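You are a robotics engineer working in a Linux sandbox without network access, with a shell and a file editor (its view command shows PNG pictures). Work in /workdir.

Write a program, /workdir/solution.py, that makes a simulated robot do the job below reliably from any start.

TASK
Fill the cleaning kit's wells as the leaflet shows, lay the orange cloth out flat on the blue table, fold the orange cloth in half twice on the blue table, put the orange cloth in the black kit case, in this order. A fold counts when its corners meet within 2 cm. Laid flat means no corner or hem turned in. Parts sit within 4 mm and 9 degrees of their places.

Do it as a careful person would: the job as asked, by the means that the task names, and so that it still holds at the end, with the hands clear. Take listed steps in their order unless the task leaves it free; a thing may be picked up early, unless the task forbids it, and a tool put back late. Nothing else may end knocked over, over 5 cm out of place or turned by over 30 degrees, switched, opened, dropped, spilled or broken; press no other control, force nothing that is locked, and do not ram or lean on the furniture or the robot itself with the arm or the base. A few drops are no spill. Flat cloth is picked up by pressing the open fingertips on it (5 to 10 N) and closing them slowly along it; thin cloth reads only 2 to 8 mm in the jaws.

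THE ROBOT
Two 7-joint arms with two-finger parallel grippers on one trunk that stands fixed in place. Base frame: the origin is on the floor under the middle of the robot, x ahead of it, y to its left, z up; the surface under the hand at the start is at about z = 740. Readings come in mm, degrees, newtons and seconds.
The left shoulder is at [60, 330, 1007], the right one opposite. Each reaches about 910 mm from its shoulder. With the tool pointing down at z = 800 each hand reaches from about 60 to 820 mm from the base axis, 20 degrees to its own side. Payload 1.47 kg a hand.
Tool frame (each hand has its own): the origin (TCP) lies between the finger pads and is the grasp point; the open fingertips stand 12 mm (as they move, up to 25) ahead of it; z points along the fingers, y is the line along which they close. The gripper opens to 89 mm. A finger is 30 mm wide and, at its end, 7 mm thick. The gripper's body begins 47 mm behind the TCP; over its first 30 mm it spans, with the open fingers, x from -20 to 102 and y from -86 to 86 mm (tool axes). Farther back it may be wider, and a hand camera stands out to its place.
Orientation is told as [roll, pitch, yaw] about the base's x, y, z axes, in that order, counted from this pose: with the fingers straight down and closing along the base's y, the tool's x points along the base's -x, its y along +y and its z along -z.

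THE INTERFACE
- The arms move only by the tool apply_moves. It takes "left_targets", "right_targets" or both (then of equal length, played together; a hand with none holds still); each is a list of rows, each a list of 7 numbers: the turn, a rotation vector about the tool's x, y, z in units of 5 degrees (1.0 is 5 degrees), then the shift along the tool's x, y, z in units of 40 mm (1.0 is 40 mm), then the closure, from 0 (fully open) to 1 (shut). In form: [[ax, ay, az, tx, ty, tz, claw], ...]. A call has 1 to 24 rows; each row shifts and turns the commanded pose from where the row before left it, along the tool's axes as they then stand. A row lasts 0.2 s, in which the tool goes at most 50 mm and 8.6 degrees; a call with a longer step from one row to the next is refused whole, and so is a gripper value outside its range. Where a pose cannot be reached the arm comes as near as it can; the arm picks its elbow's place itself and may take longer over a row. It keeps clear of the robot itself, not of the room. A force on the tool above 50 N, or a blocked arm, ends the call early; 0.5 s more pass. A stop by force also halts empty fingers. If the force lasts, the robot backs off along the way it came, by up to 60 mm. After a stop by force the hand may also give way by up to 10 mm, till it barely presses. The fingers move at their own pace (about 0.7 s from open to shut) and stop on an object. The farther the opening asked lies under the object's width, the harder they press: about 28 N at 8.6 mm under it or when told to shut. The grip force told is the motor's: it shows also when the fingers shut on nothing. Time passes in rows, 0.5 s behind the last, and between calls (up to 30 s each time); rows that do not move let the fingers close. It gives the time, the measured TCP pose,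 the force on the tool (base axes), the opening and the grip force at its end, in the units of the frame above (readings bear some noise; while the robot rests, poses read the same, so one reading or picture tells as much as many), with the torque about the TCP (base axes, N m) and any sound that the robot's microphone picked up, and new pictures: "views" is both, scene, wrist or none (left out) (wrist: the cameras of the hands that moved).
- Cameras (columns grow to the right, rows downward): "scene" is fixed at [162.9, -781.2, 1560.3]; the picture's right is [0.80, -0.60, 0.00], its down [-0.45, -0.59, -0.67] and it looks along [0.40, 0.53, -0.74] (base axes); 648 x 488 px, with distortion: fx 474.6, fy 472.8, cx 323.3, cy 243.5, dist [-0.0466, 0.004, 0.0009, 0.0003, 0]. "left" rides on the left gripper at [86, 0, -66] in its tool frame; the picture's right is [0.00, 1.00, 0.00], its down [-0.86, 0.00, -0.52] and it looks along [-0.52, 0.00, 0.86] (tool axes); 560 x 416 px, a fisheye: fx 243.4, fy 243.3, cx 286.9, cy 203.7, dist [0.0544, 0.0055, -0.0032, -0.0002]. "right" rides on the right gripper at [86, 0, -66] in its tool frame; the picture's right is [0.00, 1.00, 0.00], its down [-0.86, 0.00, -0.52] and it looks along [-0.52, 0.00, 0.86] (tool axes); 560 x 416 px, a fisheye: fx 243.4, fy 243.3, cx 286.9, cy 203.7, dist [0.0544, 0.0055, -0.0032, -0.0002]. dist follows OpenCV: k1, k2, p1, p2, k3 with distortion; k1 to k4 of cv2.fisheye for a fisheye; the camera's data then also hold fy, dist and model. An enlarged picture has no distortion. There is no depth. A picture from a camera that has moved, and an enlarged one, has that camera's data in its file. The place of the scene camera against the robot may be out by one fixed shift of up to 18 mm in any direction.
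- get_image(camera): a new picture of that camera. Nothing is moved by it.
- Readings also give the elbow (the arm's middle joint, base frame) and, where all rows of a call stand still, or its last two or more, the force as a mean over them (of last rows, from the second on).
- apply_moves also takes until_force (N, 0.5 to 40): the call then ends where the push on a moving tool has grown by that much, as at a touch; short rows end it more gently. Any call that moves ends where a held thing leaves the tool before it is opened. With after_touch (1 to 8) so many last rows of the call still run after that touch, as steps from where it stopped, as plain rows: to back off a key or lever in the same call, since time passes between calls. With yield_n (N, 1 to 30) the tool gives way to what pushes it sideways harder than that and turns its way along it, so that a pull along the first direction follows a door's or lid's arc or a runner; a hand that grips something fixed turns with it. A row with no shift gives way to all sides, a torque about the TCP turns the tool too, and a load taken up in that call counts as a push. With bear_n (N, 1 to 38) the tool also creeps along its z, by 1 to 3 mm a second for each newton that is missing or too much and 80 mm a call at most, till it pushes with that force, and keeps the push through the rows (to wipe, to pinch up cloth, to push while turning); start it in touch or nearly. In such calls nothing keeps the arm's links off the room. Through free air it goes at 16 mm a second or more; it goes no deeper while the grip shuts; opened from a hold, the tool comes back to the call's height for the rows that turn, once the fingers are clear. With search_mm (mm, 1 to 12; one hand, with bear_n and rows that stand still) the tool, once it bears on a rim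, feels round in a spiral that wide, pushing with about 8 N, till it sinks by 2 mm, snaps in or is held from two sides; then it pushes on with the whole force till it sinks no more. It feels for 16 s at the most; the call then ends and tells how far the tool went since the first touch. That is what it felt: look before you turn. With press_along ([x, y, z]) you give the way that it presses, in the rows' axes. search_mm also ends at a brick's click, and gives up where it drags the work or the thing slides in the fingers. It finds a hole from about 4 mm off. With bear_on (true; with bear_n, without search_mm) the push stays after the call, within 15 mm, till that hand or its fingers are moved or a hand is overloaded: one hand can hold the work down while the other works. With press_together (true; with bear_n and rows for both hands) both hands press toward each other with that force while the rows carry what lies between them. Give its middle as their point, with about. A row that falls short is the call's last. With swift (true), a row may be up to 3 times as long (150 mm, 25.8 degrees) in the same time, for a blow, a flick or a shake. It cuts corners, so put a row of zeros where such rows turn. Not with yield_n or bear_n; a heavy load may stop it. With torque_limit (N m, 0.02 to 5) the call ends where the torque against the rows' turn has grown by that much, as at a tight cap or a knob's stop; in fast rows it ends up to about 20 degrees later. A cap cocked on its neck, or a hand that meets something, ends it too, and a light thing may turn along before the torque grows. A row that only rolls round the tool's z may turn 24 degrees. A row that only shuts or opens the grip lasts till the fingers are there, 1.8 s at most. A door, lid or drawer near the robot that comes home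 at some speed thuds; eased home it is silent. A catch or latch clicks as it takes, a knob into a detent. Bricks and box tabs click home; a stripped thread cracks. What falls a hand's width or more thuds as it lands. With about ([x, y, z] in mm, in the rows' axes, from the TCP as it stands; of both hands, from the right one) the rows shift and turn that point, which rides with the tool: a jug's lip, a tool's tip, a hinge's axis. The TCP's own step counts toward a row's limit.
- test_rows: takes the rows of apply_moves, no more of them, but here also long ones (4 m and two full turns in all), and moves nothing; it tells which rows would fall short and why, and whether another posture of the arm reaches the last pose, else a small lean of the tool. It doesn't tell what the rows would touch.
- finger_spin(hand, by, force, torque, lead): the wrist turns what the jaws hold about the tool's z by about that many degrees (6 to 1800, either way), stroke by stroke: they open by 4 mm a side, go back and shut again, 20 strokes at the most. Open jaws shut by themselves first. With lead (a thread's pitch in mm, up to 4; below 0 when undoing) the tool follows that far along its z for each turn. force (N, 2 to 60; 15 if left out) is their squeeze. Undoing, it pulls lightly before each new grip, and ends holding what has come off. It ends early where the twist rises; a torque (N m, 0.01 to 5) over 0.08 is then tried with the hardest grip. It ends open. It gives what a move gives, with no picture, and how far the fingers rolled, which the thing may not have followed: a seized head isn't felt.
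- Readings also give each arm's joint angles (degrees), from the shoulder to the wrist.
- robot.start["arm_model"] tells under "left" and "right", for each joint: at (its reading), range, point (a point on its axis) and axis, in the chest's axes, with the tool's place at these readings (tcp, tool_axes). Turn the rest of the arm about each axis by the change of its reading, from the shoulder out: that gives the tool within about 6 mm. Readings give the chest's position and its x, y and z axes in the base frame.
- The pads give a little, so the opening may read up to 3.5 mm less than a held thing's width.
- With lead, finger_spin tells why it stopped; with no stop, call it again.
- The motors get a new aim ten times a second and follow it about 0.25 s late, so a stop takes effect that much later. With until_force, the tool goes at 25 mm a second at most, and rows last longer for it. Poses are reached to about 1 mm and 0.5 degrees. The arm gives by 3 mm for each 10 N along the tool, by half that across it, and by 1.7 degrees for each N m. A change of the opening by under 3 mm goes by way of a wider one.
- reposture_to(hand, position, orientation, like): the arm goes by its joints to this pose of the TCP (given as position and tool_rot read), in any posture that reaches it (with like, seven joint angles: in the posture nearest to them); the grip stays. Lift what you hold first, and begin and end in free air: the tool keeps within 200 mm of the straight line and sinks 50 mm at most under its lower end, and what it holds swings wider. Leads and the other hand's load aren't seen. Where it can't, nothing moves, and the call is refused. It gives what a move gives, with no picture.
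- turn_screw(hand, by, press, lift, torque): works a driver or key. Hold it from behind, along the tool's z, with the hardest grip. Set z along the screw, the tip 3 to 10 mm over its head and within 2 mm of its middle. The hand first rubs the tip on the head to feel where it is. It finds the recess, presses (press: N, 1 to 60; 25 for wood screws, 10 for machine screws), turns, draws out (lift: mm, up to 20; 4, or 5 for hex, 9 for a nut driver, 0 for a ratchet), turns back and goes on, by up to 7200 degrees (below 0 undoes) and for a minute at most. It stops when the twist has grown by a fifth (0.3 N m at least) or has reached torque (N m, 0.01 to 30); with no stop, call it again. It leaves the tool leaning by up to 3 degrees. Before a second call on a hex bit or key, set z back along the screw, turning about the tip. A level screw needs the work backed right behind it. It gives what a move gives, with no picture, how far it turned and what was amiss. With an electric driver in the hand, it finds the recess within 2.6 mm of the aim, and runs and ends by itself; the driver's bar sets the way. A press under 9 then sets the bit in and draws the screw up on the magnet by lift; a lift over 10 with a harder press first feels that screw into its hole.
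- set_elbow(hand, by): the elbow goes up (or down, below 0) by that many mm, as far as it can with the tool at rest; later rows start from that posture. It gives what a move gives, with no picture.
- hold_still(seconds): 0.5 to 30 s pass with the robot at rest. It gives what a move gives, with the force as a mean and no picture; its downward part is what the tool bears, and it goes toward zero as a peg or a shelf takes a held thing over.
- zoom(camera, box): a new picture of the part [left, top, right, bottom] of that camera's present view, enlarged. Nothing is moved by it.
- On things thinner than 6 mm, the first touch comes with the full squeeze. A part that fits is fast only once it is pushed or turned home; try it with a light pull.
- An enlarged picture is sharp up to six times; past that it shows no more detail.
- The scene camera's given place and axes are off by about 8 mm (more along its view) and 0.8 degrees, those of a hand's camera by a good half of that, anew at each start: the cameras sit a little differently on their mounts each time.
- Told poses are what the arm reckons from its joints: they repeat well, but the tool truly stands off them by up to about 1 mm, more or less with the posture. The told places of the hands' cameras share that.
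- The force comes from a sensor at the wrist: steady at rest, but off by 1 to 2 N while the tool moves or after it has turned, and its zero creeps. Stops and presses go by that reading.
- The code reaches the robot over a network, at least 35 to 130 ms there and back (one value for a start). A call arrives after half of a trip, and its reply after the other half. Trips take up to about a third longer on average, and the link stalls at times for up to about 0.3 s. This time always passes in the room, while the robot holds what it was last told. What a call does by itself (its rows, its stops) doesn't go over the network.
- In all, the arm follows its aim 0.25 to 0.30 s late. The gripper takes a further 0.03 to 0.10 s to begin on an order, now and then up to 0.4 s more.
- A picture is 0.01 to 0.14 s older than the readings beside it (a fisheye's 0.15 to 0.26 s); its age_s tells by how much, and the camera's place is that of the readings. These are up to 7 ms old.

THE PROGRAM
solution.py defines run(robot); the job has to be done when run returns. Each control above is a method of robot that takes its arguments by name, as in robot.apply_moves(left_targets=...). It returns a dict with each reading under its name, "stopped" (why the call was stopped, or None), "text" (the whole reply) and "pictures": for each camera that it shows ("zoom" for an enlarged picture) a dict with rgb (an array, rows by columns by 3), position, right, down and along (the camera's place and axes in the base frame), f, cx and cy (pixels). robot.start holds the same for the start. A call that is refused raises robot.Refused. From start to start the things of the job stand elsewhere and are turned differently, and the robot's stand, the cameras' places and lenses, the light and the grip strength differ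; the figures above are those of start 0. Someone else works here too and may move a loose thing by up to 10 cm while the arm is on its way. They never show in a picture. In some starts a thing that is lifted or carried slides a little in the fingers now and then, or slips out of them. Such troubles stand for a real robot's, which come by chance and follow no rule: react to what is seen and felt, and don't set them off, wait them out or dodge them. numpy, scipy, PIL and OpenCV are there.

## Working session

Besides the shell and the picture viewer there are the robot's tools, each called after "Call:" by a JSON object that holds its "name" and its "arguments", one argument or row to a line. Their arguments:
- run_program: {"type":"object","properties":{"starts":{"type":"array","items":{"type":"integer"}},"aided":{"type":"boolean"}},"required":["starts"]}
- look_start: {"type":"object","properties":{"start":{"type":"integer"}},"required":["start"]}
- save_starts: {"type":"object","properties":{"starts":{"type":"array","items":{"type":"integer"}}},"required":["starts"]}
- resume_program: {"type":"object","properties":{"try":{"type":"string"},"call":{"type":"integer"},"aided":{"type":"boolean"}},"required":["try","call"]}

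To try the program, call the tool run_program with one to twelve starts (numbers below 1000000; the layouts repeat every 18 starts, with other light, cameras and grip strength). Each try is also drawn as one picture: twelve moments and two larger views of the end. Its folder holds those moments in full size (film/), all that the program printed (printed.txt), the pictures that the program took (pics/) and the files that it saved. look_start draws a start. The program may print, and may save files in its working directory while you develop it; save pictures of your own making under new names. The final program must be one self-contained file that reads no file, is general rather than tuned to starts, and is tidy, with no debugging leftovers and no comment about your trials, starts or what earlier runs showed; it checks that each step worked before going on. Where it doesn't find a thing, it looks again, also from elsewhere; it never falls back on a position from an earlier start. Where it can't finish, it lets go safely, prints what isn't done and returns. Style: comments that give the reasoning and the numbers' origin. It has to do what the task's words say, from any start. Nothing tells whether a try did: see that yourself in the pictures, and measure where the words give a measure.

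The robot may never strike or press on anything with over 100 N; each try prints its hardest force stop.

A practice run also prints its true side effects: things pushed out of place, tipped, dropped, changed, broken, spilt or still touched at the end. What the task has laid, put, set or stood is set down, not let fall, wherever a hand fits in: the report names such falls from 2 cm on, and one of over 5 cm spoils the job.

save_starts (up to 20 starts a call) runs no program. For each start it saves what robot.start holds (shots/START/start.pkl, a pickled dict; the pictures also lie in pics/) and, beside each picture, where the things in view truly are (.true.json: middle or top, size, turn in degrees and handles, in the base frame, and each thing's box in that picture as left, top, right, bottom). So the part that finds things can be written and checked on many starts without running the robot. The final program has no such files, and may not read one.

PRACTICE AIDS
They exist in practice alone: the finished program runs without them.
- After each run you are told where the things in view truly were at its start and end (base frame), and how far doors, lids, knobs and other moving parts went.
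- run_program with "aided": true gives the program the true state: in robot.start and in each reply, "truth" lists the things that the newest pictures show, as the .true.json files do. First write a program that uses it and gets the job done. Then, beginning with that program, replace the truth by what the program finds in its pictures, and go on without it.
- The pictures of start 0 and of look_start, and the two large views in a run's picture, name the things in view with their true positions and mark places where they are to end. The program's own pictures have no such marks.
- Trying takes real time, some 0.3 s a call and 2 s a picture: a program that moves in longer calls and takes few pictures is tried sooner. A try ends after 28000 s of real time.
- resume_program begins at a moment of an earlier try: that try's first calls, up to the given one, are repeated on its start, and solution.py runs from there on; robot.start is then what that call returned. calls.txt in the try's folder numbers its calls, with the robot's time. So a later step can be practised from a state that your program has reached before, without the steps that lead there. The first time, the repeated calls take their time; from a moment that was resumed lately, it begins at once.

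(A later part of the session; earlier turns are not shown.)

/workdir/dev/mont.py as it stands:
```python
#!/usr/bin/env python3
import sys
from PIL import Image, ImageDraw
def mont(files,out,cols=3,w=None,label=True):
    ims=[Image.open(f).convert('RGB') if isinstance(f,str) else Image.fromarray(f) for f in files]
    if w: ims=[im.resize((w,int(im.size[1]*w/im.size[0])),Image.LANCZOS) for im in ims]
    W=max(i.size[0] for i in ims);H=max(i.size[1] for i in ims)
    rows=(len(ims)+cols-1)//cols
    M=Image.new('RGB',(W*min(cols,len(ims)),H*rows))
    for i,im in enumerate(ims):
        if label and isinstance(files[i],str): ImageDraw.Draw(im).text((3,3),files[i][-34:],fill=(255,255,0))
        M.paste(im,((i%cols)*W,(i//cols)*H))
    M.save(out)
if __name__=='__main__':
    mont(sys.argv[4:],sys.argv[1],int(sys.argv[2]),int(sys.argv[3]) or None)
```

Call:
{"name": "run_program", "arguments": {
  "starts": [0,1,2,6,7,9,10,11,12,14,15,16],
  "aided": true
}}

```text
start 0: the program ran to its end; ended at 647 s after 313 calls; force stops 0; side effects: none; picture: runs/039_start0/film.png
truly, at the start (base frame, mm): solvent bottle middle [653.0, -310.0, 784.0], turned 165.0 degrees; swab tube middle [674.0, -152.0, 781.0], turned 86.0 degrees; reel cleaner middle [671.0, -207.0, 776.0], turned -148.0 degrees; orange cloth middle [622.0, 219.0, 757.0], its own corners [[572.0, 295.0, 746.0], [615.0, 216.0, 741.0], [558.0, 186.0, 757.0], [682.0, 321.0, 741.0]], 26% lying open; blue table top [680.0, 50.0, 740.0], turned -90.0 degrees; black kit case top [490.0, -204.0, 744.0], turned -90.0 degrees; black kit case middle [490.0, -240.0, 755.0], turned -90.0 degrees
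truly, at the end (base frame, mm): solvent bottle middle [545.0, -346.0, 787.0], turned -165.0 degrees; swab tube middle [486.0, -347.0, 785.0], turned 177.0 degrees; reel cleaner middle [424.0, -345.0, 780.0], turned -90.0 degrees; orange cloth middle [494.0, -198.0, 755.0], its own corners [[424.0, -130.0, 745.0], [422.0, -131.0, 746.0], [433.0, -130.0, 749.0], [433.0, -133.0, 757.0]], 23% lying open; blue table top [680.0, 50.0, 740.0], turned -90.0 degrees; black kit case top [485.0, -208.0, 744.0], turned -90.0 degrees; black kit case middle [485.0, -244.0, 755.0], turned -90.0 degrees

start 1: the program ran to its end; ended at 513 s after 246 calls; force stops 0; side effects: none; picture: runs/039_start1/film.png
truly, at the start (base frame, mm): solvent bottle middle [537.0, -41.0, 784.0], turned 46.0 degrees; swab tube middle [670.0, -228.0, 781.0], turned -96.0 degrees; reel cleaner middle [629.0, -166.0, 776.0], turned -54.0 degrees; orange cloth middle [458.0, 291.0, 760.0], its own corners [[374.0, 351.0, 745.0], [448.0, 292.0, 741.0], [411.0, 231.0, 757.0], [523.0, 401.0, 741.0]], 26% lying open; blue table top [630.0, 50.0, 740.0], turned -90.0 degrees; black kit case top [440.0, -204.0, 744.0], turned -90.0 degrees
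truly, at the end (base frame, mm): solvent bottle middle [495.0, -343.0, 787.0], turned 47.0 degrees; swab tube middle [436.0, -341.0, 785.0], turned -21.0 degrees; reel cleaner middle [374.0, -341.0, 780.0], turned -91.0 degrees; orange cloth middle [453.0, -197.0, 752.0], its own corners [[369.0, -133.0, 749.0], [371.0, -146.0, 745.0], [386.0, -135.0, 753.0], [390.0, -128.0, 752.0]], 24% lying open; blue table top [630.0, 50.0, 740.0], turned -90.0 degrees; black kit case top [437.0, -204.0, 744.0], turned -91.0 degrees; black kit case middle [436.0, -240.0, 755.0], turned -91.0 degrees

start 2: the program ran to its end; ended at 165 s after 124 calls; force stops 0; side effects: none; picture: runs/039_start2/film.png
truly, at the start (base frame, mm): solvent bottle middle [680.0, -24.0, 784.0], turned 11.0 degrees; swab tube middle [710.0, -333.0, 781.0], turned -45.0 degrees; reel cleaner middle [627.0, -67.0, 776.0], turned 90.0 degrees; orange cloth middle [570.0, 229.0, 762.0], its own corners [[528.0, 309.0, 748.0], [550.0, 232.0, 742.0], [522.0, 230.0, 758.0], [668.0, 296.0, 741.0]], 24% lying open; blue table top [680.0, 100.0, 740.0], turned -90.0 degrees; black kit case top [490.0, -154.0, 744.0], turned -90.0 degrees; black kit case middle [490.0, -190.0, 755.0], turned -90.0 degrees; leaflet middle [875.0, -181.0, 873.0], turned -91.0 degrees
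truly, at the end (base frame, mm): solvent bottle middle [528.0, -199.0, 761.0], turned -26.0 degrees; swab tube middle [710.0, -333.0, 781.0], turned -45.0 degrees; reel cleaner middle [627.0, -67.0, 776.0], turned 90.0 degrees; orange cloth middle [570.0, 229.0, 762.0], its own corners [[528.0, 309.0, 748.0], [550.0, 232.0, 742.0], [522.0, 230.0, 758.0], [668.0, 296.0, 741.0]], 24% lying open; blue table top [680.0, 100.0, 740.0], turned -90.0 degrees; black kit case top [490.0, -154.0, 744.0], turned -90.0 degrees; black kit case middle [490.0, -190.0, 755.0], turned -90.0 degrees

start 6: the program ran to its end; ended at 551 s after 272 calls; force stops 0; side effects: none; picture: runs/039_start6/film.png
truly, at the start (base frame, mm): solvent bottle middle [772.0, -178.0, 784.0], turned -80.0 degrees; swab tube middle [632.0, -241.0, 781.0], turned -50.0 degrees; reel cleaner middle [650.0, -147.0, 776.0], turned -125.0 degrees; orange cloth middle [637.0, 254.0, 761.0], its own corners [[560.0, 306.0, 745.0], [633.0, 255.0, 741.0], [591.0, 197.0, 751.0], [675.0, 352.0, 741.0]], 26% lying open; blue table top [680.0, 50.0, 740.0], turned -90.0 degrees; black kit case top [490.0, -204.0, 744.0], turned -90.0 degrees
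truly, at the end (base frame, mm): solvent bottle middle [552.0, -342.0, 787.0], turned 11.0 degrees; swab tube middle [493.0, -342.0, 785.0], turned -64.0 degrees; reel cleaner middle [429.0, -342.0, 780.0], turned 91.0 degrees; orange cloth middle [499.0, -188.0, 751.0], its own corners [[424.0, -126.0, 749.0], [429.0, -125.0, 745.0], [425.0, -123.0, 754.0], [431.0, -119.0, 754.0]], 25% lying open; blue table top [680.0, 50.0, 740.0], turned -90.0 degrees; black kit case top [490.0, -204.0, 744.0], turned -90.0 degrees; black kit case middle [490.0, -240.0, 755.0], turned -90.0 degrees

start 7: the program ran to its end; ended at 1282 s after 642 calls; force stops 0; side effects: none; picture: runs/039_start7/film.png
truly, at the start (base frame, mm): solvent bottle middle [596.0, -453.0, 784.0], turned -128.0 degrees; swab tube middle [600.0, -164.0, 781.0], turned -80.0 degrees; reel cleaner middle [660.0, -323.0, 776.0], turned -153.0 degrees; orange cloth middle [560.0, 223.0, 760.0], its own corners [[465.0, 248.0, 745.0], [535.0, 204.0, 743.0], [538.0, 180.0, 763.0], [597.0, 333.0, 741.0]], 28% lying open; blue table top [630.0, 0.0, 740.0], turned -90.0 degrees; black kit case top [440.0, -254.0, 744.0], turned -90.0 degrees; black kit case middle [440.0, -290.0, 755.0], turned -90.0 degrees; leaflet middle [827.0, -327.0, 873.0], turned -97.0 degrees
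truly, at the end (base frame, mm): solvent bottle middle [500.0, -395.0, 787.0], turned -129.0 degrees; swab tube middle [442.0, -396.0, 785.0], turned -77.0 degrees; reel cleaner middle [378.0, -398.0, 780.0], turned 92.0 degrees; orange cloth middle [519.0, 188.0, 744.0], its own corners [[368.0, 70.0, 741.0], [425.0, 329.0, 741.0], [684.0, 304.0, 761.0], [526.0, 59.0, 743.0]], 79% lying open; blue table top [630.0, 0.0, 740.0], turned -90.0 degrees; black kit case top [434.0, -258.0, 744.0], turned -88.0 degrees; black kit case middle [435.0, -294.0, 755.0], turned -88.0 degrees

start 9: the program ran to its end; ended at 728 s after 347 calls; force stops 0; side effects: none; picture: runs/039_start9/film.png
truly, at the start (base frame, mm): solvent bottle middle [554.0, -192.0, 784.0], turned -25.0 degrees; swab tube middle [607.0, -64.0, 781.0], turned 113.0 degrees; reel cleaner middle [578.0, 102.0, 776.0], turned 12.0 degrees; orange cloth middle [485.0, 337.0, 759.0], its own corners [[421.0, 406.0, 751.0], [480.0, 346.0, 741.0], [425.0, 300.0, 745.0], [563.0, 425.0, 741.0]], 27% lying open; blue table top [580.0, 150.0, 740.0], turned -90.0 degrees; black kit case top [390.0, -104.0, 744.0], turned -90.0 degrees
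truly, at the end (base frame, mm): solvent bottle middle [453.0, -243.0, 787.0], turned -70.0 degrees; swab tube middle [392.0, -242.0, 785.0], turned 38.0 degrees; reel cleaner middle [330.0, -242.0, 780.0], turned -91.0 degrees; orange cloth middle [396.0, -84.0, 753.0], its own corners [[324.0, -22.0, 745.0], [321.0, -25.0, 745.0], [321.0, -31.0, 748.0], [326.0, -36.0, 759.0]], 23% lying open; blue table top [580.0, 150.0, 740.0], turned -90.0 degrees; black kit case top [390.0, -104.0, 744.0], turned -90.0 degrees; black kit case middle [390.0, -140.0, 755.0], turned -90.0 degrees

start 10: the program ran to its end; ended at 221 s after 153 calls; force stops 0; side effects: none; picture: runs/039_start10/film.png
truly, at the start (base frame, mm): solvent bottle middle [618.0, -240.0, 784.0], turned 92.0 degrees; swab tube middle [561.0, -54.0, 781.0], turned 76.0 degrees; reel cleaner middle [547.0, -149.0, 776.0], turned -161.0 degrees; orange cloth middle [464.0, 319.0, 763.0], its own corners [[417.0, 395.0, 748.0], [450.0, 317.0, 741.0], [405.0, 286.0, 741.0], [548.0, 385.0, 741.0]], 24% lying open; blue table top [580.0, 150.0, 740.0], turned -90.0 degrees; black kit case top [390.0, -104.0, 744.0], turned -90.0 degrees
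truly, at the end (base frame, mm): solvent bottle middle [453.0, -242.0, 787.0], turned 72.0 degrees; swab tube middle [392.0, -242.0, 785.0], turned 46.0 degrees; reel cleaner middle [555.0, -193.0, 754.0], turned -169.0 degrees; orange cloth middle [464.0, 319.0, 763.0], its own corners [[417.0, 395.0, 748.0], [450.0, 317.0, 741.0], [405.0, 286.0, 741.0], [548.0, 385.0, 741.0]], 24% lying open; blue table top [580.0, 150.0, 740.0], turned -90.0 degrees; black kit case top [390.0, -103.0, 744.0], turned -90.0 degrees; black kit case middle [390.0, -140.0, 755.0], turned -90.0 degrees

start 11: the program ran to its end; ended at 574 s after 276 calls; force stops 0; side effects: none; picture: runs/039_start11/film.png
truly, at the start (base frame, mm): solvent bottle middle [543.0, 54.0, 784.0], turned -87.0 degrees; swab tube middle [616.0, 94.0, 781.0], turned -34.0 degrees; reel cleaner middle [638.0, -83.0, 776.0], turned -155.0 degrees; orange cloth middle [465.0, 390.0, 759.0], its own corners [[398.0, 460.0, 741.0], [461.0, 399.0, 741.0], [403.0, 354.0, 751.0], [546.0, 485.0, 741.0]], 26% lying open; blue table top [580.0, 150.0, 740.0], turned -90.0 degrees; black kit case top [407.0, -246.0, 744.0], turned 1.0 degrees; black kit case middle [444.0, -245.0, 755.0], turned 1.0 degrees
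truly, at the end (base frame, mm): solvent bottle middle [543.0, -184.0, 787.0], turned -81.0 degrees; swab tube middle [544.0, -242.0, 785.0], turned -64.0 degrees; reel cleaner middle [545.0, -304.0, 780.0], turned -180.0 degrees; orange cloth middle [416.0, -239.0, 751.0], its own corners [[335.0, -182.0, 749.0], [337.0, -189.0, 745.0], [338.0, -187.0, 755.0], [340.0, -179.0, 756.0]], 25% lying open; blue table top [580.0, 150.0, 740.0], turned -90.0 degrees; black kit case top [405.0, -248.0, 744.0], turned 2.0 degrees; black kit case middle [441.0, -247.0, 755.0], turned 2.0 degrees

start 12: the program ran to its end; ended at 275 s after 150 calls; force stops 0; side effects: none; picture: runs/039_start12/film.png
truly, at the start (base frame, mm): solvent bottle middle [794.0, -396.0, 784.0], turned -179.0 degrees; swab tube middle [676.0, -80.0, 781.0], turned 154.0 degrees; reel cleaner middle [739.0, -269.0, 776.0], turned -77.0 degrees; orange cloth middle [608.0, 244.0, 763.0], its own corners [[561.0, 323.0, 760.0], [554.0, 251.0, 743.0], [529.0, 212.0, 741.0], [677.0, 309.0, 741.0]], 21% lying open; blue table top [730.0, 50.0, 740.0], turned -90.0 degrees; black kit case top [540.0, -204.0, 744.0], turned -90.0 degrees
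truly, at the end (base frame, mm): solvent bottle middle [774.0, -398.0, 784.0], turned -98.0 degrees; swab tube middle [676.0, -80.0, 781.0], turned 154.0 degrees; reel cleaner middle [739.0, -269.0, 776.0], turned -77.0 degrees; orange cloth middle [608.0, 244.0, 763.0], its own corners [[561.0, 323.0, 760.0], [554.0, 251.0, 743.0], [529.0, 212.0, 741.0], [677.0, 309.0, 741.0]], 21% lying open; blue table top [730.0, 50.0, 740.0], turned -90.0 degrees; black kit case top [539.0, -197.0, 744.0], turned -90.0 degrees; black kit case middle [539.0, -234.0, 755.0], turned -90.0 degrees

start 14: the program ran to its end; ended at 542 s after 272 calls; force stops 0; side effects: none; picture: runs/039_start14/film.png
truly, at the start (base frame, mm): solvent bottle middle [670.0, -225.0, 784.0], turned 81.0 degrees; swab tube middle [745.0, -282.0, 781.0], turned 89.0 degrees; reel cleaner middle [709.0, -60.0, 776.0], turned 85.0 degrees; orange cloth middle [613.0, 298.0, 757.0], its own corners [[538.0, 363.0, 743.0], [600.0, 293.0, 741.0], [645.0, 152.0, 741.0], [683.0, 409.0, 741.0]], 36% lying open; blue table top [680.0, 50.0, 740.0], turned -90.0 degrees; black kit case top [490.0, -204.0, 744.0], turned -90.0 degrees
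truly, at the end (base frame, mm): solvent bottle middle [553.0, -343.0, 787.0], turned 81.0 degrees; swab tube middle [491.0, -342.0, 785.0], turned 179.0 degrees; reel cleaner middle [430.0, -342.0, 780.0], turned -89.0 degrees; orange cloth middle [500.0, -192.0, 751.0], its own corners [[425.0, -125.0, 751.0], [427.0, -128.0, 745.0], [426.0, -134.0, 753.0], [430.0, -126.0, 754.0]], 25% lying open; blue table top [680.0, 50.0, 740.0], turned -90.0 degrees; black kit case top [490.0, -204.0, 744.0], turned -90.0 degrees; black kit case middle [490.0, -240.0, 755.0], turned -90.0 degrees

start 15: the program ran to its end; ended at 1397 s after 702 calls; force stops 0; side effects: none; picture: runs/039_start15/film.png
truly, at the start (base frame, mm): solvent bottle middle [651.0, -373.0, 784.0], turned -66.0 degrees; swab tube middle [660.0, -215.0, 781.0], turned 159.0 degrees; reel cleaner middle [512.0, -27.0, 776.0], turned 172.0 degrees; orange cloth middle [497.0, 243.0, 765.0], its own corners [[446.0, 314.0, 750.0], [461.0, 257.0, 741.0], [423.0, 211.0, 742.0], [597.0, 302.0, 741.0]], 22% lying open; blue table top [630.0, 50.0, 740.0], turned -90.0 degrees; black kit case top [440.0, -204.0, 744.0], turned -90.0 degrees
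truly, at the end (base frame, mm): solvent bottle middle [498.0, -343.0, 787.0], turned -67.0 degrees; swab tube middle [438.0, -343.0, 785.0], turned -142.0 degrees; reel cleaner middle [376.0, -344.0, 780.0], turned 90.0 degrees; orange cloth middle [407.0, 313.0, 742.0], its own corners [[554.0, 388.0, 741.0], [554.0, 360.0, 751.0], [270.0, 374.0, 729.0], [262.0, 389.0, 739.0]], 53% lying open; blue table top [630.0, 50.0, 740.0], turned -90.0 degrees; black kit case top [437.0, -205.0, 744.0], turned -90.0 degrees; black kit case middle [437.0, -242.0, 755.0], turned -90.0 degrees

start 16: the program ran to its end; ended at 662 s after 324 calls; force stops 0; side effects: none; picture: runs/039_start16/film.png
truly, at the start (base frame, mm): solvent bottle middle [683.0, -159.0, 784.0], turned 16.0 degrees; swab tube middle [627.0, -227.0, 781.0], turned 78.0 degrees; reel cleaner middle [620.0, -50.0, 776.0], turned 174.0 degrees; orange cloth middle [487.0, 211.0, 762.0], its own corners [[408.0, 274.0, 751.0], [480.0, 207.0, 741.0], [445.0, 175.0, 771.0], [528.0, 314.0, 741.0]], 27% lying open; blue table top [630.0, 0.0, 740.0], turned -90.0 degrees; black kit case top [440.0, -254.0, 744.0], turned -90.0 degrees; black kit case middle [440.0, -290.0, 755.0], turned -90.0 degrees; leaflet middle [850.0, -186.0, 873.0], turned -93.0 degrees
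truly, at the end (base frame, mm): solvent bottle middle [498.0, -396.0, 787.0], turned 92.0 degrees; swab tube middle [437.0, -397.0, 785.0], turned 80.0 degrees; reel cleaner middle [376.0, -397.0, 780.0], turned 92.0 degrees; orange cloth middle [440.0, -242.0, 749.0], its own corners [[378.0, -176.0, 750.0], [377.0, -167.0, 746.0], [373.0, -168.0, 748.0], [369.0, -179.0, 749.0]], 26% lying open; blue table top [630.0, 0.0, 740.0], turned -90.0 degrees; black kit case top [434.0, -257.0, 744.0], turned -89.0 degrees; black kit case middle [434.0, -294.0, 755.0], turned -89.0 degrees
```

```bash
cd /workdir; dev/S 039 | sed 's/; the commanded[^>]*>/>/g; s/stopped in row//g'; dev/O 039
```

```text
039/0 647s one@92: 0.44 | two@114: 0.98 l20,8,3,3 z1,1,6,12 | smooth@140: 0.99 l14,5,4,2 z1,1,6,12 | edge@158: 1.00 l6,14,1,2 z5,12,1,1 | smooth@200: 1.00 l5,11,1,3 z5,15,1,1 | once@212: s299,148,300,149 0-1(-2,-3,0) 3-2(-5,-1,-7) | again@242: s150,142,152,148 2(0,4,3) 1(9,-1,10) 0(6,-1,11) MAX 13 | stow@279: s149,152,129,139 1(-2,-1,1) 2(9,0,4) 3(9,-3,12) MAX 16 | <all done>
039/1 513s one@95: 0.64 | two@117: 1.00 l6,7,6,0 z1,1,7,15 | once@143: s298,147,302,149 0-1(10,-1,4) 3-2(9,6,0) | again@174: s150,151,154,148 2(-13,-1,0) 3(-16,6,1) 1(-2,-7,9) MAX 21 | stow@212: s143,161,159,137 0(-2,13,4) 3(19,18,7) 2(15,11,8) MAX 27 | <all done>
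039/2 165s <solvent bottle:  16 (right hand): the held thing left the tool> | <solvent bottle: it is no longer where it was seen> | <solvent bottle: it is no longer where it was seen> | <solvent bottle: it is no longer where it was seen> | <solvent bottle: it is no longer where it was seen> | <solvent bottle: it is no longer where it was seen> | <solvent bottle: it is no longer where it was seen> | <solvent bottle: it is no longer where it was seen> | <solvent bottle: it is no longer where it was seen> | <solvent bottle: it is no longer where it was seen> | <solvent bottle: it is no longer where it was seen> | <solvent bottle: it is no longer where it was seen> | <giving up: not in its well: solvent bottle, swab tube, reel cleaner> | <not done: filling the kit's wells; laying the cloth flat; folding the cloth; putting the cloth in the case>
039/6 551s one@92: 0.70 | < 3 (right hand): the held thing left the tool> | two@114: 0.99 l3,6,16,1 z1,1,6,8 | smooth@145: 1.00 l5,5,8,1 z1,1,6,8 | once@157: s299,147,299,149 0-1(2,2,8) 3-2(1,8,0) | again@194: s151,149,151,149 2(7,-3,1) 0(8,-7,6) 1(2,-8,17) MAX 19 | stow@238: s144,157,149,140 0(-5,-1,4) 2(-4,2,9) 3(2,6,9) MAX 11 | <all done>
039/7 1282s <solvent bottle:  5 (right hand): the held thing left the tool> | one@124: 0.79 | two@146: 0.92 l25,-3,15,1 z2,1,3,18 | smooth@167: 0.93 l20,-1,14,1 z2,1,3,17 | <retake> | edge@185: 0.90 l20,-2,7,2 z-42,1,1,11 | edge@185: 0.98 l6,18,3,0 z15,19,1,1 | smooth@229: 0.99 l6,9,2,0 z15,17,1,1 | once@241: s303,147,300,149 0-1(17,1,5) 3-2(-8,-6,-1) | <retake> | again@271: s149,298,145,295 1(6,-20,3) 3(290,-12,9) 2(284,-4,11) MAX 290 | slide@298: 0.50 | <retake> | slide@298: 0.49 | slide@298: 0.24 | <folding the cloth: the corners do not meet> | slide@298: 0.24 | one@354: 0.18 | one@373: 0.35 |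 one@390: 0.40 | one@408: 0.26 | one@427: 0.37 | two@444: 0.41 | two@470: 0.65 | slide@496: 0.61 | slide@508: 0.62 | two@520: 0.65 | slide@542: 0.55 | < 3 (right hand): the held thing left the tool> | two@553: 0.66 | slide@572: 0.60 | two@584: 0.80 | two@610: 0.81 | <giving up: the cloth does not lie flat> | <not done: laying the cloth flat; folding the cloth; putting the cloth in the case>
039/9 728s one@92: 0.60 | two@114: 1.00 l16,6,5,2 z1,1,6,16 | smooth@140: 1.00 l15,7,4,1 z1,1,6,16 | edge@152: 1.02 l2,13,2,2 z1,12,1,1 | smooth@182: 1.01 l2,9,2,2 z1,16,1,1 | <folding the cloth:  14 (right hand): the arm was blocked (forearm on something outside); the com> | once@194: s298,299,296,302 0-3(2,292,0) 1-2(4,285,24) | smooth@233: 1.02 l3,11,1,3 z1,15,1,1 | once@245: s299,149,303,150 0-1(-1,-4,-1) 3-2(-4,0,-9) | again@275: s155,148,152,152 2(0,4,3) 1(2,4,8) 0(0,2,9) MAX 9 | stow@313: s138,155,135,140 1(-3,-3,0) 2(-3,-9,3) 3(2,-14,14) MAX 20 | <all done>
039/10 221s <solvent bottle:  10 (right hand): the held thing left the tool> | <reel cleaner:  5 (right hand): the held thing left the tool> | <reel cleaner: it is no longer where it was seen> | <reel cleaner: it is no longer where it was seen> | <reel cleaner: it is no longer where it was seen> | <reel cleaner: it is no longer where it was seen> | <reel cleaner: it is no longer where it was seen> | <reel cleaner: it is no longer where it was seen> | <reel cleaner: it is no longer where it was seen> | <reel cleaner: it is no longer where it was seen> | <giving up: not in its well: reel cleaner> | <not done: filling the kit's wells; laying the cloth flat; folding the cloth; putting the cloth in the case>
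039/11 574s <solvent bottle: it did not go into its well> | one@115: 0.80 | two@137: 0.99 l5,4,11,1 z1,1,7,16 | smooth@163: 0.99 l4,6,9,1 z1,1,7,16 | once@175: s296,147,300,147 0-1(11,-4,3) 3-2(6,3,-2) | again@206: s146,146,150,151 3(-1,9,0) 0(2,4,1) 1(2,-2,14) MAX 18 | stow@243: s143,153,150,140 0(-2,7,4) 2(1,2,10) 3(3,10,11) MAX 15 | <all done>
039/12 275s <solvent bottle: it is no longer where it was seen> | <solvent bottle: it did not go into its well> | <solvent bottle: it is no longer where it was seen> | <solvent bottle: it is no longer where it was seen> | <solvent bottle: it is no longer where it was seen> | <solvent bottle: it is no longer where it was seen> | <solvent bottle: it is no longer where it was seen> | <solvent bottle: it is no longer where it was seen> | <solvent bottle: it is no longer where it was seen> | <solvent bottle: it is no longer where it was seen> | <solvent bottle: it did not go into its well> | <solvent bottle: it is no longer where it was seen> | <giving up: not in its well: solvent bottle, swab tube, reel cleaner> | <not done: filling the kit's wells; laying the cloth flat; folding the cloth; putting the cloth in the case>
039/14 542s one@93: 0.76 | < 3 (right hand): the held thing left the tool> | two@115: 1.00 l5,6,12,0 z5,1,7,17 | smooth@146: 1.00 l4,7,10,2 z5,1,7,17 | once@158: s298,150,301,147 0-1(6,0,5) 3-2(5,4,-1) | again@189: s151,151,151,148 2(-2,-5,0) 3(-6,2,0) 1(-5,-3,16) MAX 17 | stow@227: s143,154,154,144 0(-2,3,6) 2(-1,-6,8) 3(3,2,9) MAX 10 | <all done>
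039/15 1397s one@93: 0.55 | two@110: 1.00 l-1,14,6,11 z1,1,6,12 | smooth@136: 1.00 l0,10,6,10 z1,1,6,12 | once@154: s296,153,300,148 0-3(21,3,5) 1-2(14,-6,7) | <retake> | again@185: s149,299,151,298 1(3,13,8) 3(290,4,10) 0(286,26,15) MAX 290 | <retake> | again@185: s150,298,150,298 1(2,13,9) 3(289,4,12) 0(285,26,17) MAX 289 | <folding the cloth: the left hand fell short of its goal> | again@185: s149,155,155,162 2(-9,-15,5) 3(16,-17,6) 0(13,6,10) MAX 31 | one@258: 0.29 | <miss> | one@276: 0.29 | one@296: 0.28 | <miss> | one@318: 0.29 | one@338: 0.68 | slide@361: 0.68 | two@373: 1.00 l2,12,5,8 z1,1,1,11 | smooth@399: 1.00 l3,7,7,7 z1,1,1,9 | <retake> | once@418: s297,296,296,296 0-3(-285,3,-20) 1-2(-286,-9,-8) | <retake> | once@418: s296,294,297,295 0-3(-285,1,-20) 1-2(-289,-6,-8) | once@418: s301,154,301,160 0-3(32,7,4) 1-2(19,1,7) | <folding the cloth: the corners do not meet> | once@418: s301,152,299,160 0-3(32,7,4) 1-2(19,1,7) | one@486: 0.32 | one@505: 0.39 | one@527: 0.60 | slide@545: 0.57 | two@557: 0.99 l6,11,6,7 z14,12,1,1 | smooth@578: 0.99 l5,10,6,8 z14,12,1,1 | once@590: s301,151,300,159 0-1(26,0,-10) 3-2(21,0,6) | <retake> | again@620: s159,299,151,298 3(-8,18,10) 0(284,17,11) 1(285,-11,21) MAX 295 | <retake> | again@620: s159,302,151,296 3(-9,18,10) 0(284,17,11) 1(285,-11,21) MAX 296 | <retake> | again@620: s159,300,150,298 3(-9,17,10) 0(283,15,12) 1(284,-13,22) MAX 295 | <retake> | again@620: s159,300,150,298 3(-8,15,10) 0(284,14,12) 1(284,-14,22) MAX 294 | <folding the cloth: the cloth could not be taken at the table's edge> | <not done: folding the cloth; putting the cloth in the case>
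039/16 662s one@93: 0.75 | slide@110: 0.78 | two@121: 0.97 l0,20,6,13 z1,1,5,16 | smooth@147: 0.97 l1,19,7,10 z1,1,6,16 | edge@165: 0.99 l19,0,6,4 z5,11,1,1 | smooth@199: 0.99 l12,1,6,3 z5,19,1,1 | once@211: s299,148,296,147 0-3(6,4,-10) 1-2(-8,4,-1) | again@240: s147,148,150,146 0(-5,3,1) 2(0,4,2) 1(2,-2,3) MAX 9 | stow@279: s144,158,164,135 2(-4,-1,2) 3(-8,-12,3) 0(1,-9,4) MAX 15 | <all done>
039/0 e0.4 |edge 15v8 20; 17v13 22; |once 11 15v9; |gain 9v3 12v4; |stow 12 15 6 5;
039/1 e1.8 |once 15v8 21; |gain 11 12v3; |stow 13v5 15 2 -2;
039/6 e2.0 |once 15v10 16; |gain 18 10v10; |stow 20 14 16v6 10;
039/7 e1.2 |edge 0v46 10; |once 18 16; |gain 11 7; 12 6;
039/9 e1.1 |edge 18v6 22; |once 11 15v9; |once 9 16v9; |gain 11v6 14v7; |stow 18 22 19 13v10;
039/11 e3.5 |once 14v8 17; |gain 13 11v11; |stow 15 16 12v4 11v3;
039/14 e2.3 |once 11v9 16; |gain 18 8v14; |stow 16v4 15 13v7 10v4; 15 12 13 10;
039/15 e5.7 |once 9v11 11v7; |gain 8 13; 19 23; |once 16v10 11v7; |once 16 10v7; |gain 8 9; 8v10 16;
039/16 e1.4 |edge 10v9 -3; |once 19v5 12v8; |gain 20 16; |stow 14 21 19 19v4; 4 11 10 10;
```

```bash
cd /workdir; KEEP='s/x/x/' dev/T 039/12 14 45 330; echo; KEEP='s/x/x/' dev/T 039/11 24 48 330
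```

```text
15 calibrate l[519,190,996][0,13,-90] g88.8 r[540,-130,995][0,13,90] g88.8 F[1,-4,-2] 
CAL {'left': ([-4.49,0.13,0.85,0.62,-0.15,0.2],[0.7,0.76,0.82]),'right': ([-3.6,-0.37,4.9,0.1,0.31,-0.04],[0.74,0.78,0.82])}
18 travel l[400,581,1021][0,0,-90] g88.8 
SURVEY case [538.7,-239.7] 269.8 {'solv': [794,-397,815],'swab': [677,-80,767],'reel': [741,-269,777]} [0,0,0]
26 travel r[708,-396,900][0,0,-180] g88.8 F[2,-7,-2] 
PRINT solvent bottle: it is no longer where it was seen
SURVEY case [539.0,-239.3] 269.8 {'solv': [790,-394,819],'swab': [677,-79,768],'reel': [741,-269,778]} [0,0,0]
34 travel r[702,-393,898][0,0,180] g88.8 F[2,-7,-2] 
TOP solvent bottle [793.1,-394.1] 60.4 ([-0.9,1.9],59.4)
36 travel r[793,-394,865][-7,8,135] g51.5 F[2,-6,-2] 
38 pick {'until_force': 6} r[793,-394,802][-6,7,134] g51.5 
39 grip r[793,-394,803][-6,7,134] g34.0 F[0,0,2] |solven ([795,-394,785],-179.0,6)
40 pick r[793,-394,919][-8,10,134] g34.0 |solven ([797,-395,901],-179.0,8)
41 insert r[515,-341,919][0,0,180] g34.0 F[0,-1,-2][0.12,0.0,-0.02] |solven ([515,-341,901],-134.0,7)
43 insert r[600,-339,858][0,0,-180] g34.0[0.16,0.0,-0.01] |solven ([600,-339,840],-134.0,7)
44 insert {'until_force': 4} r[601,-341,828][0,0,-180] g34.0[-0.03,-0.01,0.0] ['stopped in row 13 (right hand): touch'] |solven ([600,-341,810],-134.0,8)
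45 grip BEAR r[602,-341,828][0,0,-180] g34.0 F[-1,0,6][0.01,0.08,0.0] |solven ([602,-341,809],-134.0,8)

SURVEY case [444.8,-244.8] 1.2 {'solv': [544,54,819],'swab': [616,87,751],'reel': [642,-83,783]} [0,0,0]
26 travel r[460,56,900][0,0,180] g88.7 F[1,-2,-1] 
TOP solvent bottle [543.0,53.4] 118.3 ([0.0,-0.6],25.3)
28 travel r[543,52,865][0,0,180] g52.4 F[0,-2,-2] 
30 pick {'until_force': 6} r[543,54,801][0,0,-180] g52.4 
31 grip r[543,54,802][0,0,-180] g34.1 
32 pick r[542,54,919][0,0,-180] g34.1 |solven ([542,54,892],-85.0,0)
33 insert r[459,-180,919][0,0,180] g34.1[0.04,0.01,0.0] |solven ([459,-180,892],-86.0,0)
35 insert r[545,-182,859][0,0,180] g34.1[0.02,0.02,0.0] |solven ([546,-182,832],-86.0,1)
36 insert {'until_force': 4} r[546,-182,838][0,0,180] g34.1[0.01,-0.01,-0.01] ['stopped in row 10 (right hand): touch'] |solven ([546,-182,810],-86.0,0)
37 grip BEAR r[546,-182,826][0,0,180] g34.1[-0.05,0.01,0.0] |solven ([545,-181,799],-86.0,0)
38 grip BEAR r[543,-184,815][0,0,-177] g33.5 F[-6,-8,11][-0.37,0.25,0.08] ['the right tool went since the first touch: [-3.1,-2.0,0.0]'] |solven ([542,-184,788],-82.0,1) |black ([441,-249,755],1.0,0)
PRINT solvent bottle: it did not go into its well
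39 travel r[544,60,824][-1,0,-177] g33.5 |solven ([543,60,797],-82.0,1) |black ([441,-247,755],2.0,0)
40 put_back {'until_force': 4} r[543,58,811][0,0,-177] g33.5 ['stopped in row 7 (right hand): touch'] |solven ([543,58,784],-82.0,1)
41 grip r[543,58,811][0,0,-177] g47.7 |solven ([542,58,784],-82.0,0)
42 let_go r[544,58,881][0,0,-177] g47.7 
SURVEY case [442.4,-247.0] 1.3 {'solv': [543,58,819],'swab': [616,87,751],'reel': [642,-84,783]} [0,0,0]
```

```bash
cd /workdir && ls runs/039_start2/pics | tail -6; ls runs/039_start10/pics | tail -5; ls runs/039_start12/pics | sed -n 14,22p | tr '\n' ' '; python3 dev/mont.py pics/a.png 4 450 $(ls runs/039_start2/pics/*.png | tail -3) $(ls runs/039_start10/pics/*.png | tail -3) runs/039_start12/pics/027*.png runs/039_start12/pics/035*.png; grep SURVEY runs/039_start{2,10}/log.txt | awk 'NR%5==0' | cut -c1-170
```

```text
139_zoom.json
139_zoom.png
141_zoom.json
141_zoom.png
144_zoom.json
144_zoom.png
174_zoom.png
176_zoom.json
176_zoom.png
178_zoom.json
178_zoom.png
009_zoom.png 011_zoom.json 011_zoom.png 012_zoom.json 012_zoom.png 015_zoom.json 015_zoom.png 016_zoom.json 016_zoom.png runs/039_start2/log.txt:SURVEY case [488.6, -191.0] 269.4 {'solv': [543, -165, 768], 'swab': [705, -329, 781], 'reel': [627, -67, 788]} [0, 0, 0]
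runs/039_start2/log.txt:SURVEY case [488.7, -191.0] 269.6 {'solv': [543, -166, 766], 'swab': [707, -330, 778], 'reel': [628, -68, 787]} [0, 0, 0]
runs/039_start10/log.txt:SURVEY case [389.4, -139.2] 269.8 {'solv': [452, -241, 827], 'swab': [561, -54, 766], 'reel': [548, -148, 789]} [1, 0, 0]
runs/039_start10/log.txt:SURVEY case [389.0, -139.7] 269.8 {'solv': [452, -241, 829], 'swab': [391, -240, 785], 'reel': [555, -193, 764]} [1, 1, 0]Traceback (most recent call last):
  File "/workdir/dev/mont.py", line 15, in <module>
    mont(sys.argv[4:],sys.argv[1],int(sys.argv[2]),int(sys.argv[3]) or None)
    ~~~~^^^^^^^^^^^^^^^^^^^^^^^^^^^^^^^^^^^^^^^^^^^^^^^^^^^^^^^^^^^^^^^^^^^^
  File "/workdir/dev/mont.py", line 5, in mont
    ims=[Image.open(f).convert('RGB') if isinstance(f,str) else Image.fromarray(f) for f in files]
         ~~~~~~~~~~^^^
    fp = builtins.open(filename, "rb")
FileNotFoundError: [Errno 2] No such file or directory: 'runs/039_start12/pics/035*.png'
```

View /workdir/pics/a.png

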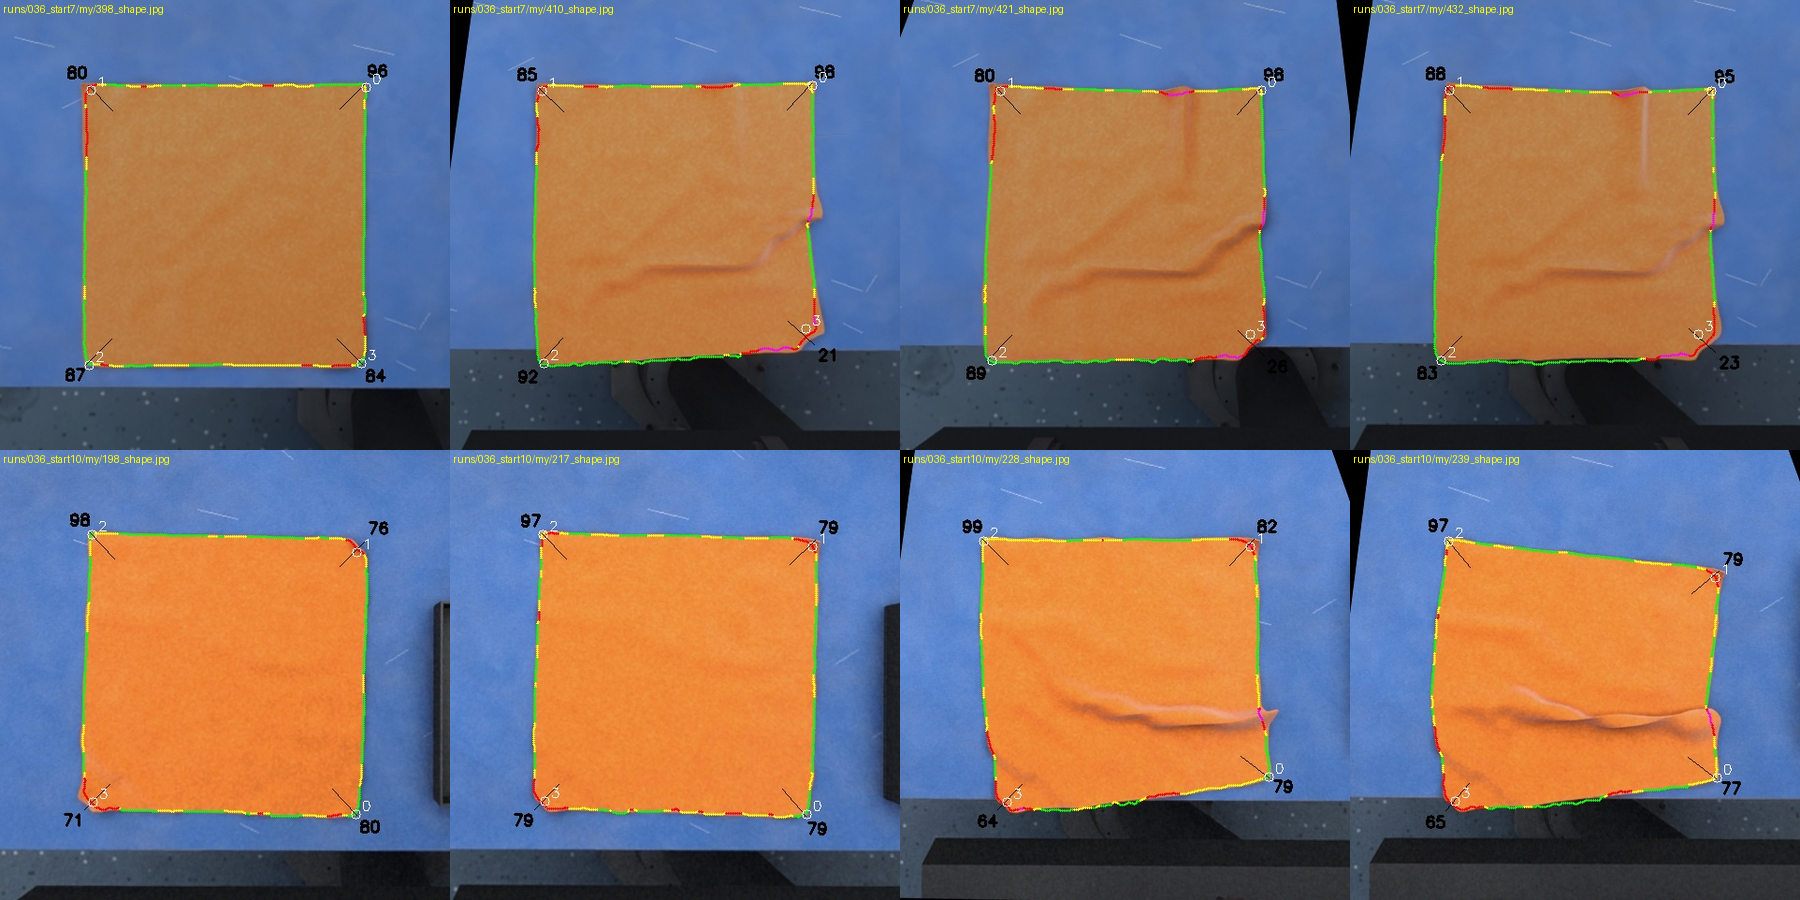

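```bash
cd /workdir && python3 dev/mont.py pics/a.png 4 450 $(ls runs/039_start2/pics/*.png | tail -2) $(ls runs/039_start10/pics/*.png | tail -2) $(ls runs/039_start12/pics/*zoom.png | sed -n '12p;16,17p') $(ls runs/039_start10/pics/*zoom.png | sed -n '24p')
```

```text
(no output)
```

View /workdir/pics/a.png

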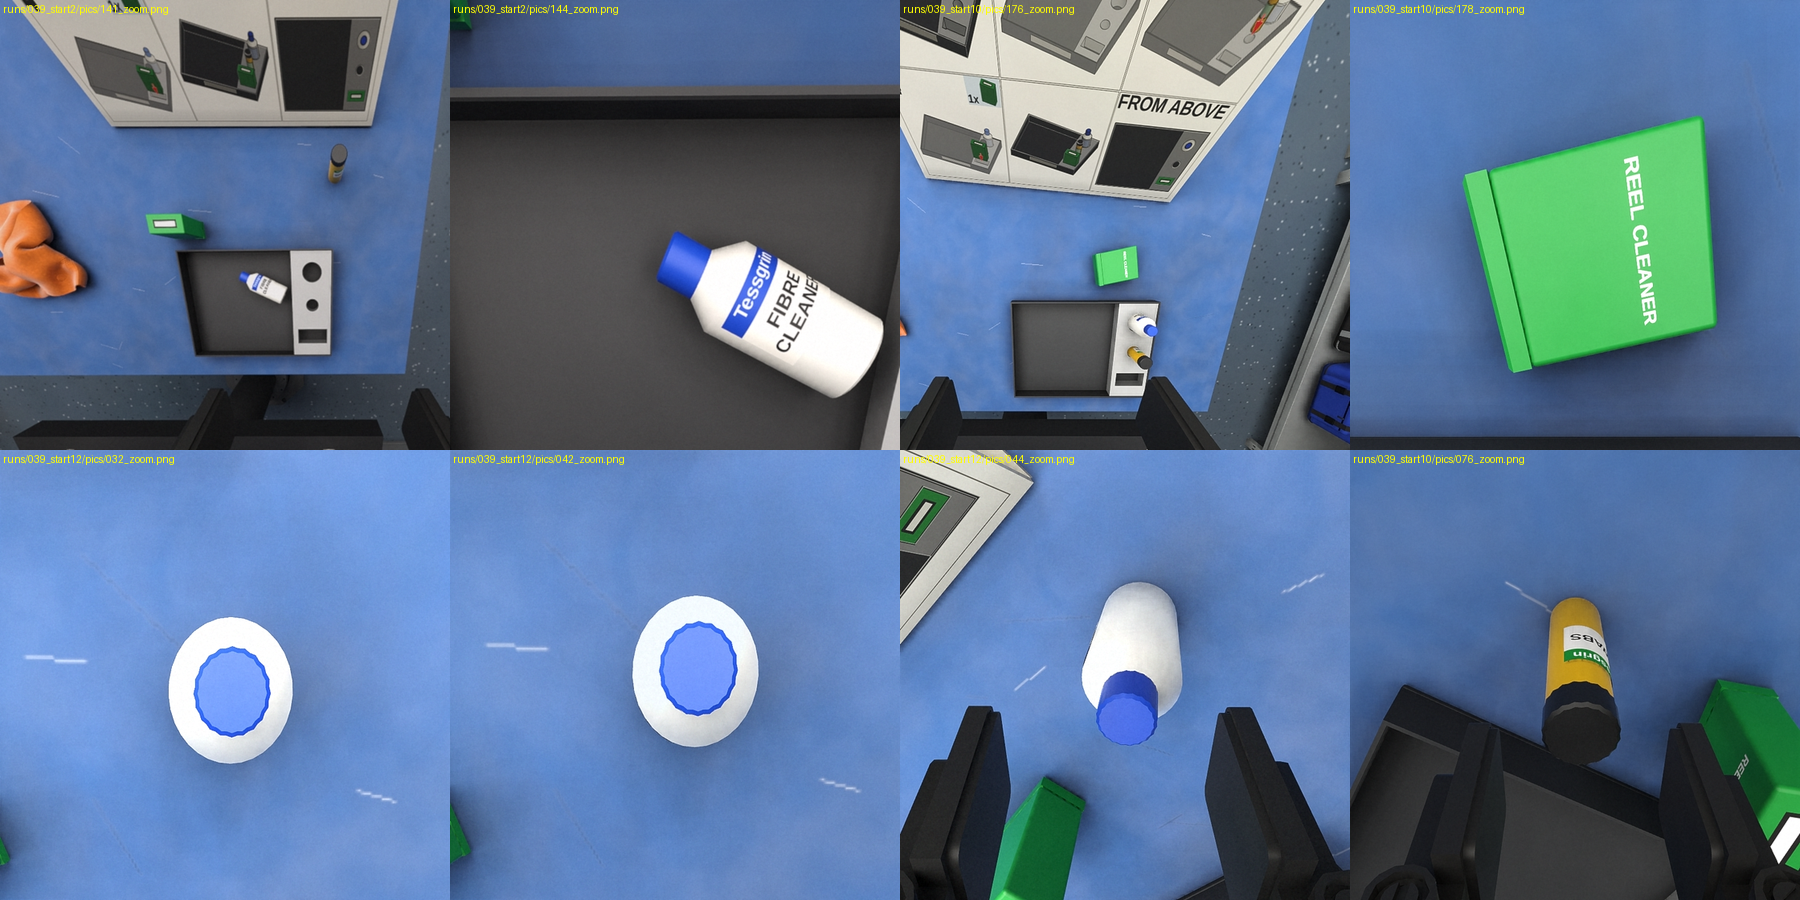

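```bash
cd /workdir && dev/T 039/15 154 232 300 | grep -v "travel\|press\|BEAR"; echo; J='s/x/x/' dev/T 039/9 205 214 330
```

```text
159 slide l[309,357,825][12,0,-180] g5.5 r[309,147,823][-12,0,-180] g5.5 ([271,109,729,269,388,733,557,398,746,550,111,752],1.0)
SHAPE area 0.986 1.0 [296,299,295,289] lack [0,10,3,11] K [271,109,729,269,388,733,557,398,746,550,111,752]
168 take l[266,368,765][45,-1,-180] g56.3 F[-5,0,-4] r[266,134,764][-45,0,-180] g56.1 F[-3,-2,-2] ([267,109,751,268,389,748,557,398,746,550,111,752],1.0)
169 take l[266,386,760][45,0,180] g2.9 F[-8,-5,0] r[266,115,761][-45,0,-180] g1.5 F[-5,2,-1] ([268,112,764,267,391,765,557,398,746,550,111,752],1.0)
170 grip l[266,386,760][45,0,180] g2.9 F[-8,-6,0] r[266,115,761][-45,0,-180] g1.5 F[-5,2,-1] 
171 take l[266,386,760][45,0,180] g2.9 F[-10,-3,0] r[266,115,761][-45,0,180] g1.5 F[-6,0,-1] 
172 carry l[485,388,847][-35,-50,-47] g2.0 F[0,-3,0] r[490,112,847][36,-50,47] g1.5 F[-1,4,0] ([487,107,846,482,397,846,557,398,746,551,111,752],0.53)
173 carry l[558,386,774][-45,-4,-3] g2.0 F[1,-3,1] r[564,114,773][45,-4,3] g1.5 F[-2,5,1] ([559,111,776,552,391,778,557,398,746,551,111,752],0.5)
174 withdraw l[558,374,787][-44,-4,-3] g40.0 r[565,125,785][45,-4,3] g40.5 F[-2,2,1] ([566,121,776,565,377,777,557,398,746,551,111,752],0.52)
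175 withdraw l[557,415,867][-44,-4,-3] g40.0 r[564,84,864][45,-4,3] g40.5 F[-2,2,1] ([574,112,755,571,393,752,557,399,745,553,109,750],0.53)
177 reposture r[402,-381,1019][0,0,90] g40.5 
SHAPE area 0.508 0.53 [296,153,300,148] lack [4,3,2,8] K [574,112,755,571,393,752,557,399,745,553,109,750]
190 slide l[410,329,812][0,0,-144] g87.1 ([552,398,755,272,399,751,267,384,745,555,376,750],0.52)
SHAPE area 0.505 0.52 [148,295,152,301] lack [10,2,3,1] K [552,398,755,272,399,751,267,384,745,555,376,750]
201 slide l[410,333,813][0,0,-180] g87.1 ([543,411,755,261,399,750,257,385,743,547,389,750],0.52)
SHAPE area 0.511 0.52 [148,299,153,300] lack [9,6,3,1] K [543,411,755,261,399,750,257,385,743,547,389,750]
209 take l[265,372,765][45,0,-180] g56.1 F[-6,-1,-2] r[266,281,765][-45,0,180] g56.3 F[-2,-1,-3] ([543,411,755,264,391,763,257,385,744,547,389,750],0.51)
210 take l[265,391,759][46,0,180] g2.9 F[-7,-8,1] r[266,264,762][-46,0,-180] g8.8 F[-4,6,-1] ([542,411,755,260,394,764,257,382,751,546,389,750],0.51)
211 grip l[265,391,759][46,0,180] g2.9 F[-7,-8,1] r[266,264,762][-46,0,-180] g8.8 F[-4,5,-1] 
212 take l[265,390,760][45,0,180] g2.9 F[-7,-3,0] r[266,264,762][-46,0,-180] g8.8 F[-5,0,0] ([542,411,755,259,394,764,257,382,751,546,389,750],0.51)
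213 take l[265,374,766][45,0,-180] g57.2 F[-15,1,1] r[266,280,766][-45,0,180] g56.1 F[-7,-3,2] ([542,411,755,263,391,765,257,384,751,546,389,750],0.51)
214 take l[265,419,836][45,1,-180] g56.3 r[264,235,834][-45,0,180] g55.7 F[0,-2,-1] ([542,411,755,259,398,748,256,385,740,546,389,750],0.52)
NOTE retake
SHAPE area 0.507 0.52 [149,299,151,298] lack [9,4,1,1] K [542,411,755,259,398,748,256,385,740,546,389,750]
223 take l[265,371,765][45,-1,-180] g56.3 F[-3,-1,-2] r[266,281,766][-45,0,-180] g55.7 F[-3,-1,-2] ([542,411,755,263,390,764,256,385,744,546,389,750],0.51)
224 take l[265,388,760][46,0,180] g4.0 F[-8,-9,0] r[266,263,761][-46,0,-180] g9.2 F[-4,6,-1] ([542,411,755,258,392,765,257,381,752,546,389,750],0.5)
225 grip l[265,388,760][46,0,180] g3.5 F[-8,-9,0] r[266,263,761][-46,0,-180] g9.2 F[-4,6,-1] 
226 take l[265,387,760][45,0,180] g4.0 F[-11,0,0] r[266,264,760][-45,0,-180] g8.8 F[-5,0,-1] ([542,411,755,258,391,765,257,380,752,546,389,750],0.5)
227 take l[265,371,765][45,-1,-180] g56.3 F[-18,1,3] r[266,280,767][-45,0,-180] g56.3 F[-8,-2,2] ([541,410,755,262,390,766,257,382,752,545,388,750],0.51)
228 take l[266,418,836][44,1,-180] g55.7 r[266,234,833][-45,0,180] g56.3 ([541,410,755,258,397,747,256,384,738,545,388,750],0.51)
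NOTE retake

SHAPE area 1.017 1.0 [300,301,297,303] lack [2,9,6,3] K [508,408,741,219,400,755,215,115,731,506,116,741]
208 travel l[206,427,826][45,0,-180] g56.1 J[6,-23,-70,158,3,69,-57,1284] r[205,101,826][-45,0,180] g55.6 J[170,-40,-101,159,26,-32,25,1225] 
209 take l[208,400,741][45,0,180] g56.1 J[52,-21,-115,162,4,48,-61,1272] r[210,129,745][-46,0,-180] g55.6 J[175,-98,-99,143,40,-62,-32,959] ['right hand  (row 14: joint 1,2 at its end (1 is at the shoulder); short by 8.0 mm and 0.0 degrees)','the right forearm leant on something,up to 36 N','hardest press of base,trunk or arm so
PRINT folding the cloth: stopped in row 14 (right hand): the arm was blocked (forearm on something outside); the commanded pose is now the measured one
210 grip l[208,400,741][45,0,180] g56.1 J[52,-21,-115,162,4,48,-61,1272] ['hardest press of base,trunk or arm so far: 32 N','stops so far: 1'] 
211 back_out l[207,450,790][45,0,-180] g56.5 J[37,-11,-100,154,11,64,-68,1293] ['hardest press of base,trunk or arm so far: 32 N','stops so far: 1'] 
212 travel l[402,579,1020][0,0,-90] g56.1 J[-12,-11,-22,119,-4,71,57,1304] ['hardest press of base,trunk or arm so far: 32 N','stops so far: 1'] 
213 grip r[210,129,745][-46,0,-180] g55.6 J[175,-98,-99,143,40,-62,-32,960] ['hardest press of base,trunk or arm so far: 32 N','stops so far: 1'] 
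214 back_out r[210,79,795][-46,0,-180] g55.6 J[166,-93,-92,154,49,-64,-32,988] ['hardest press of base,trunk or arm so far: 32 N','stops so far: 1'] 
```

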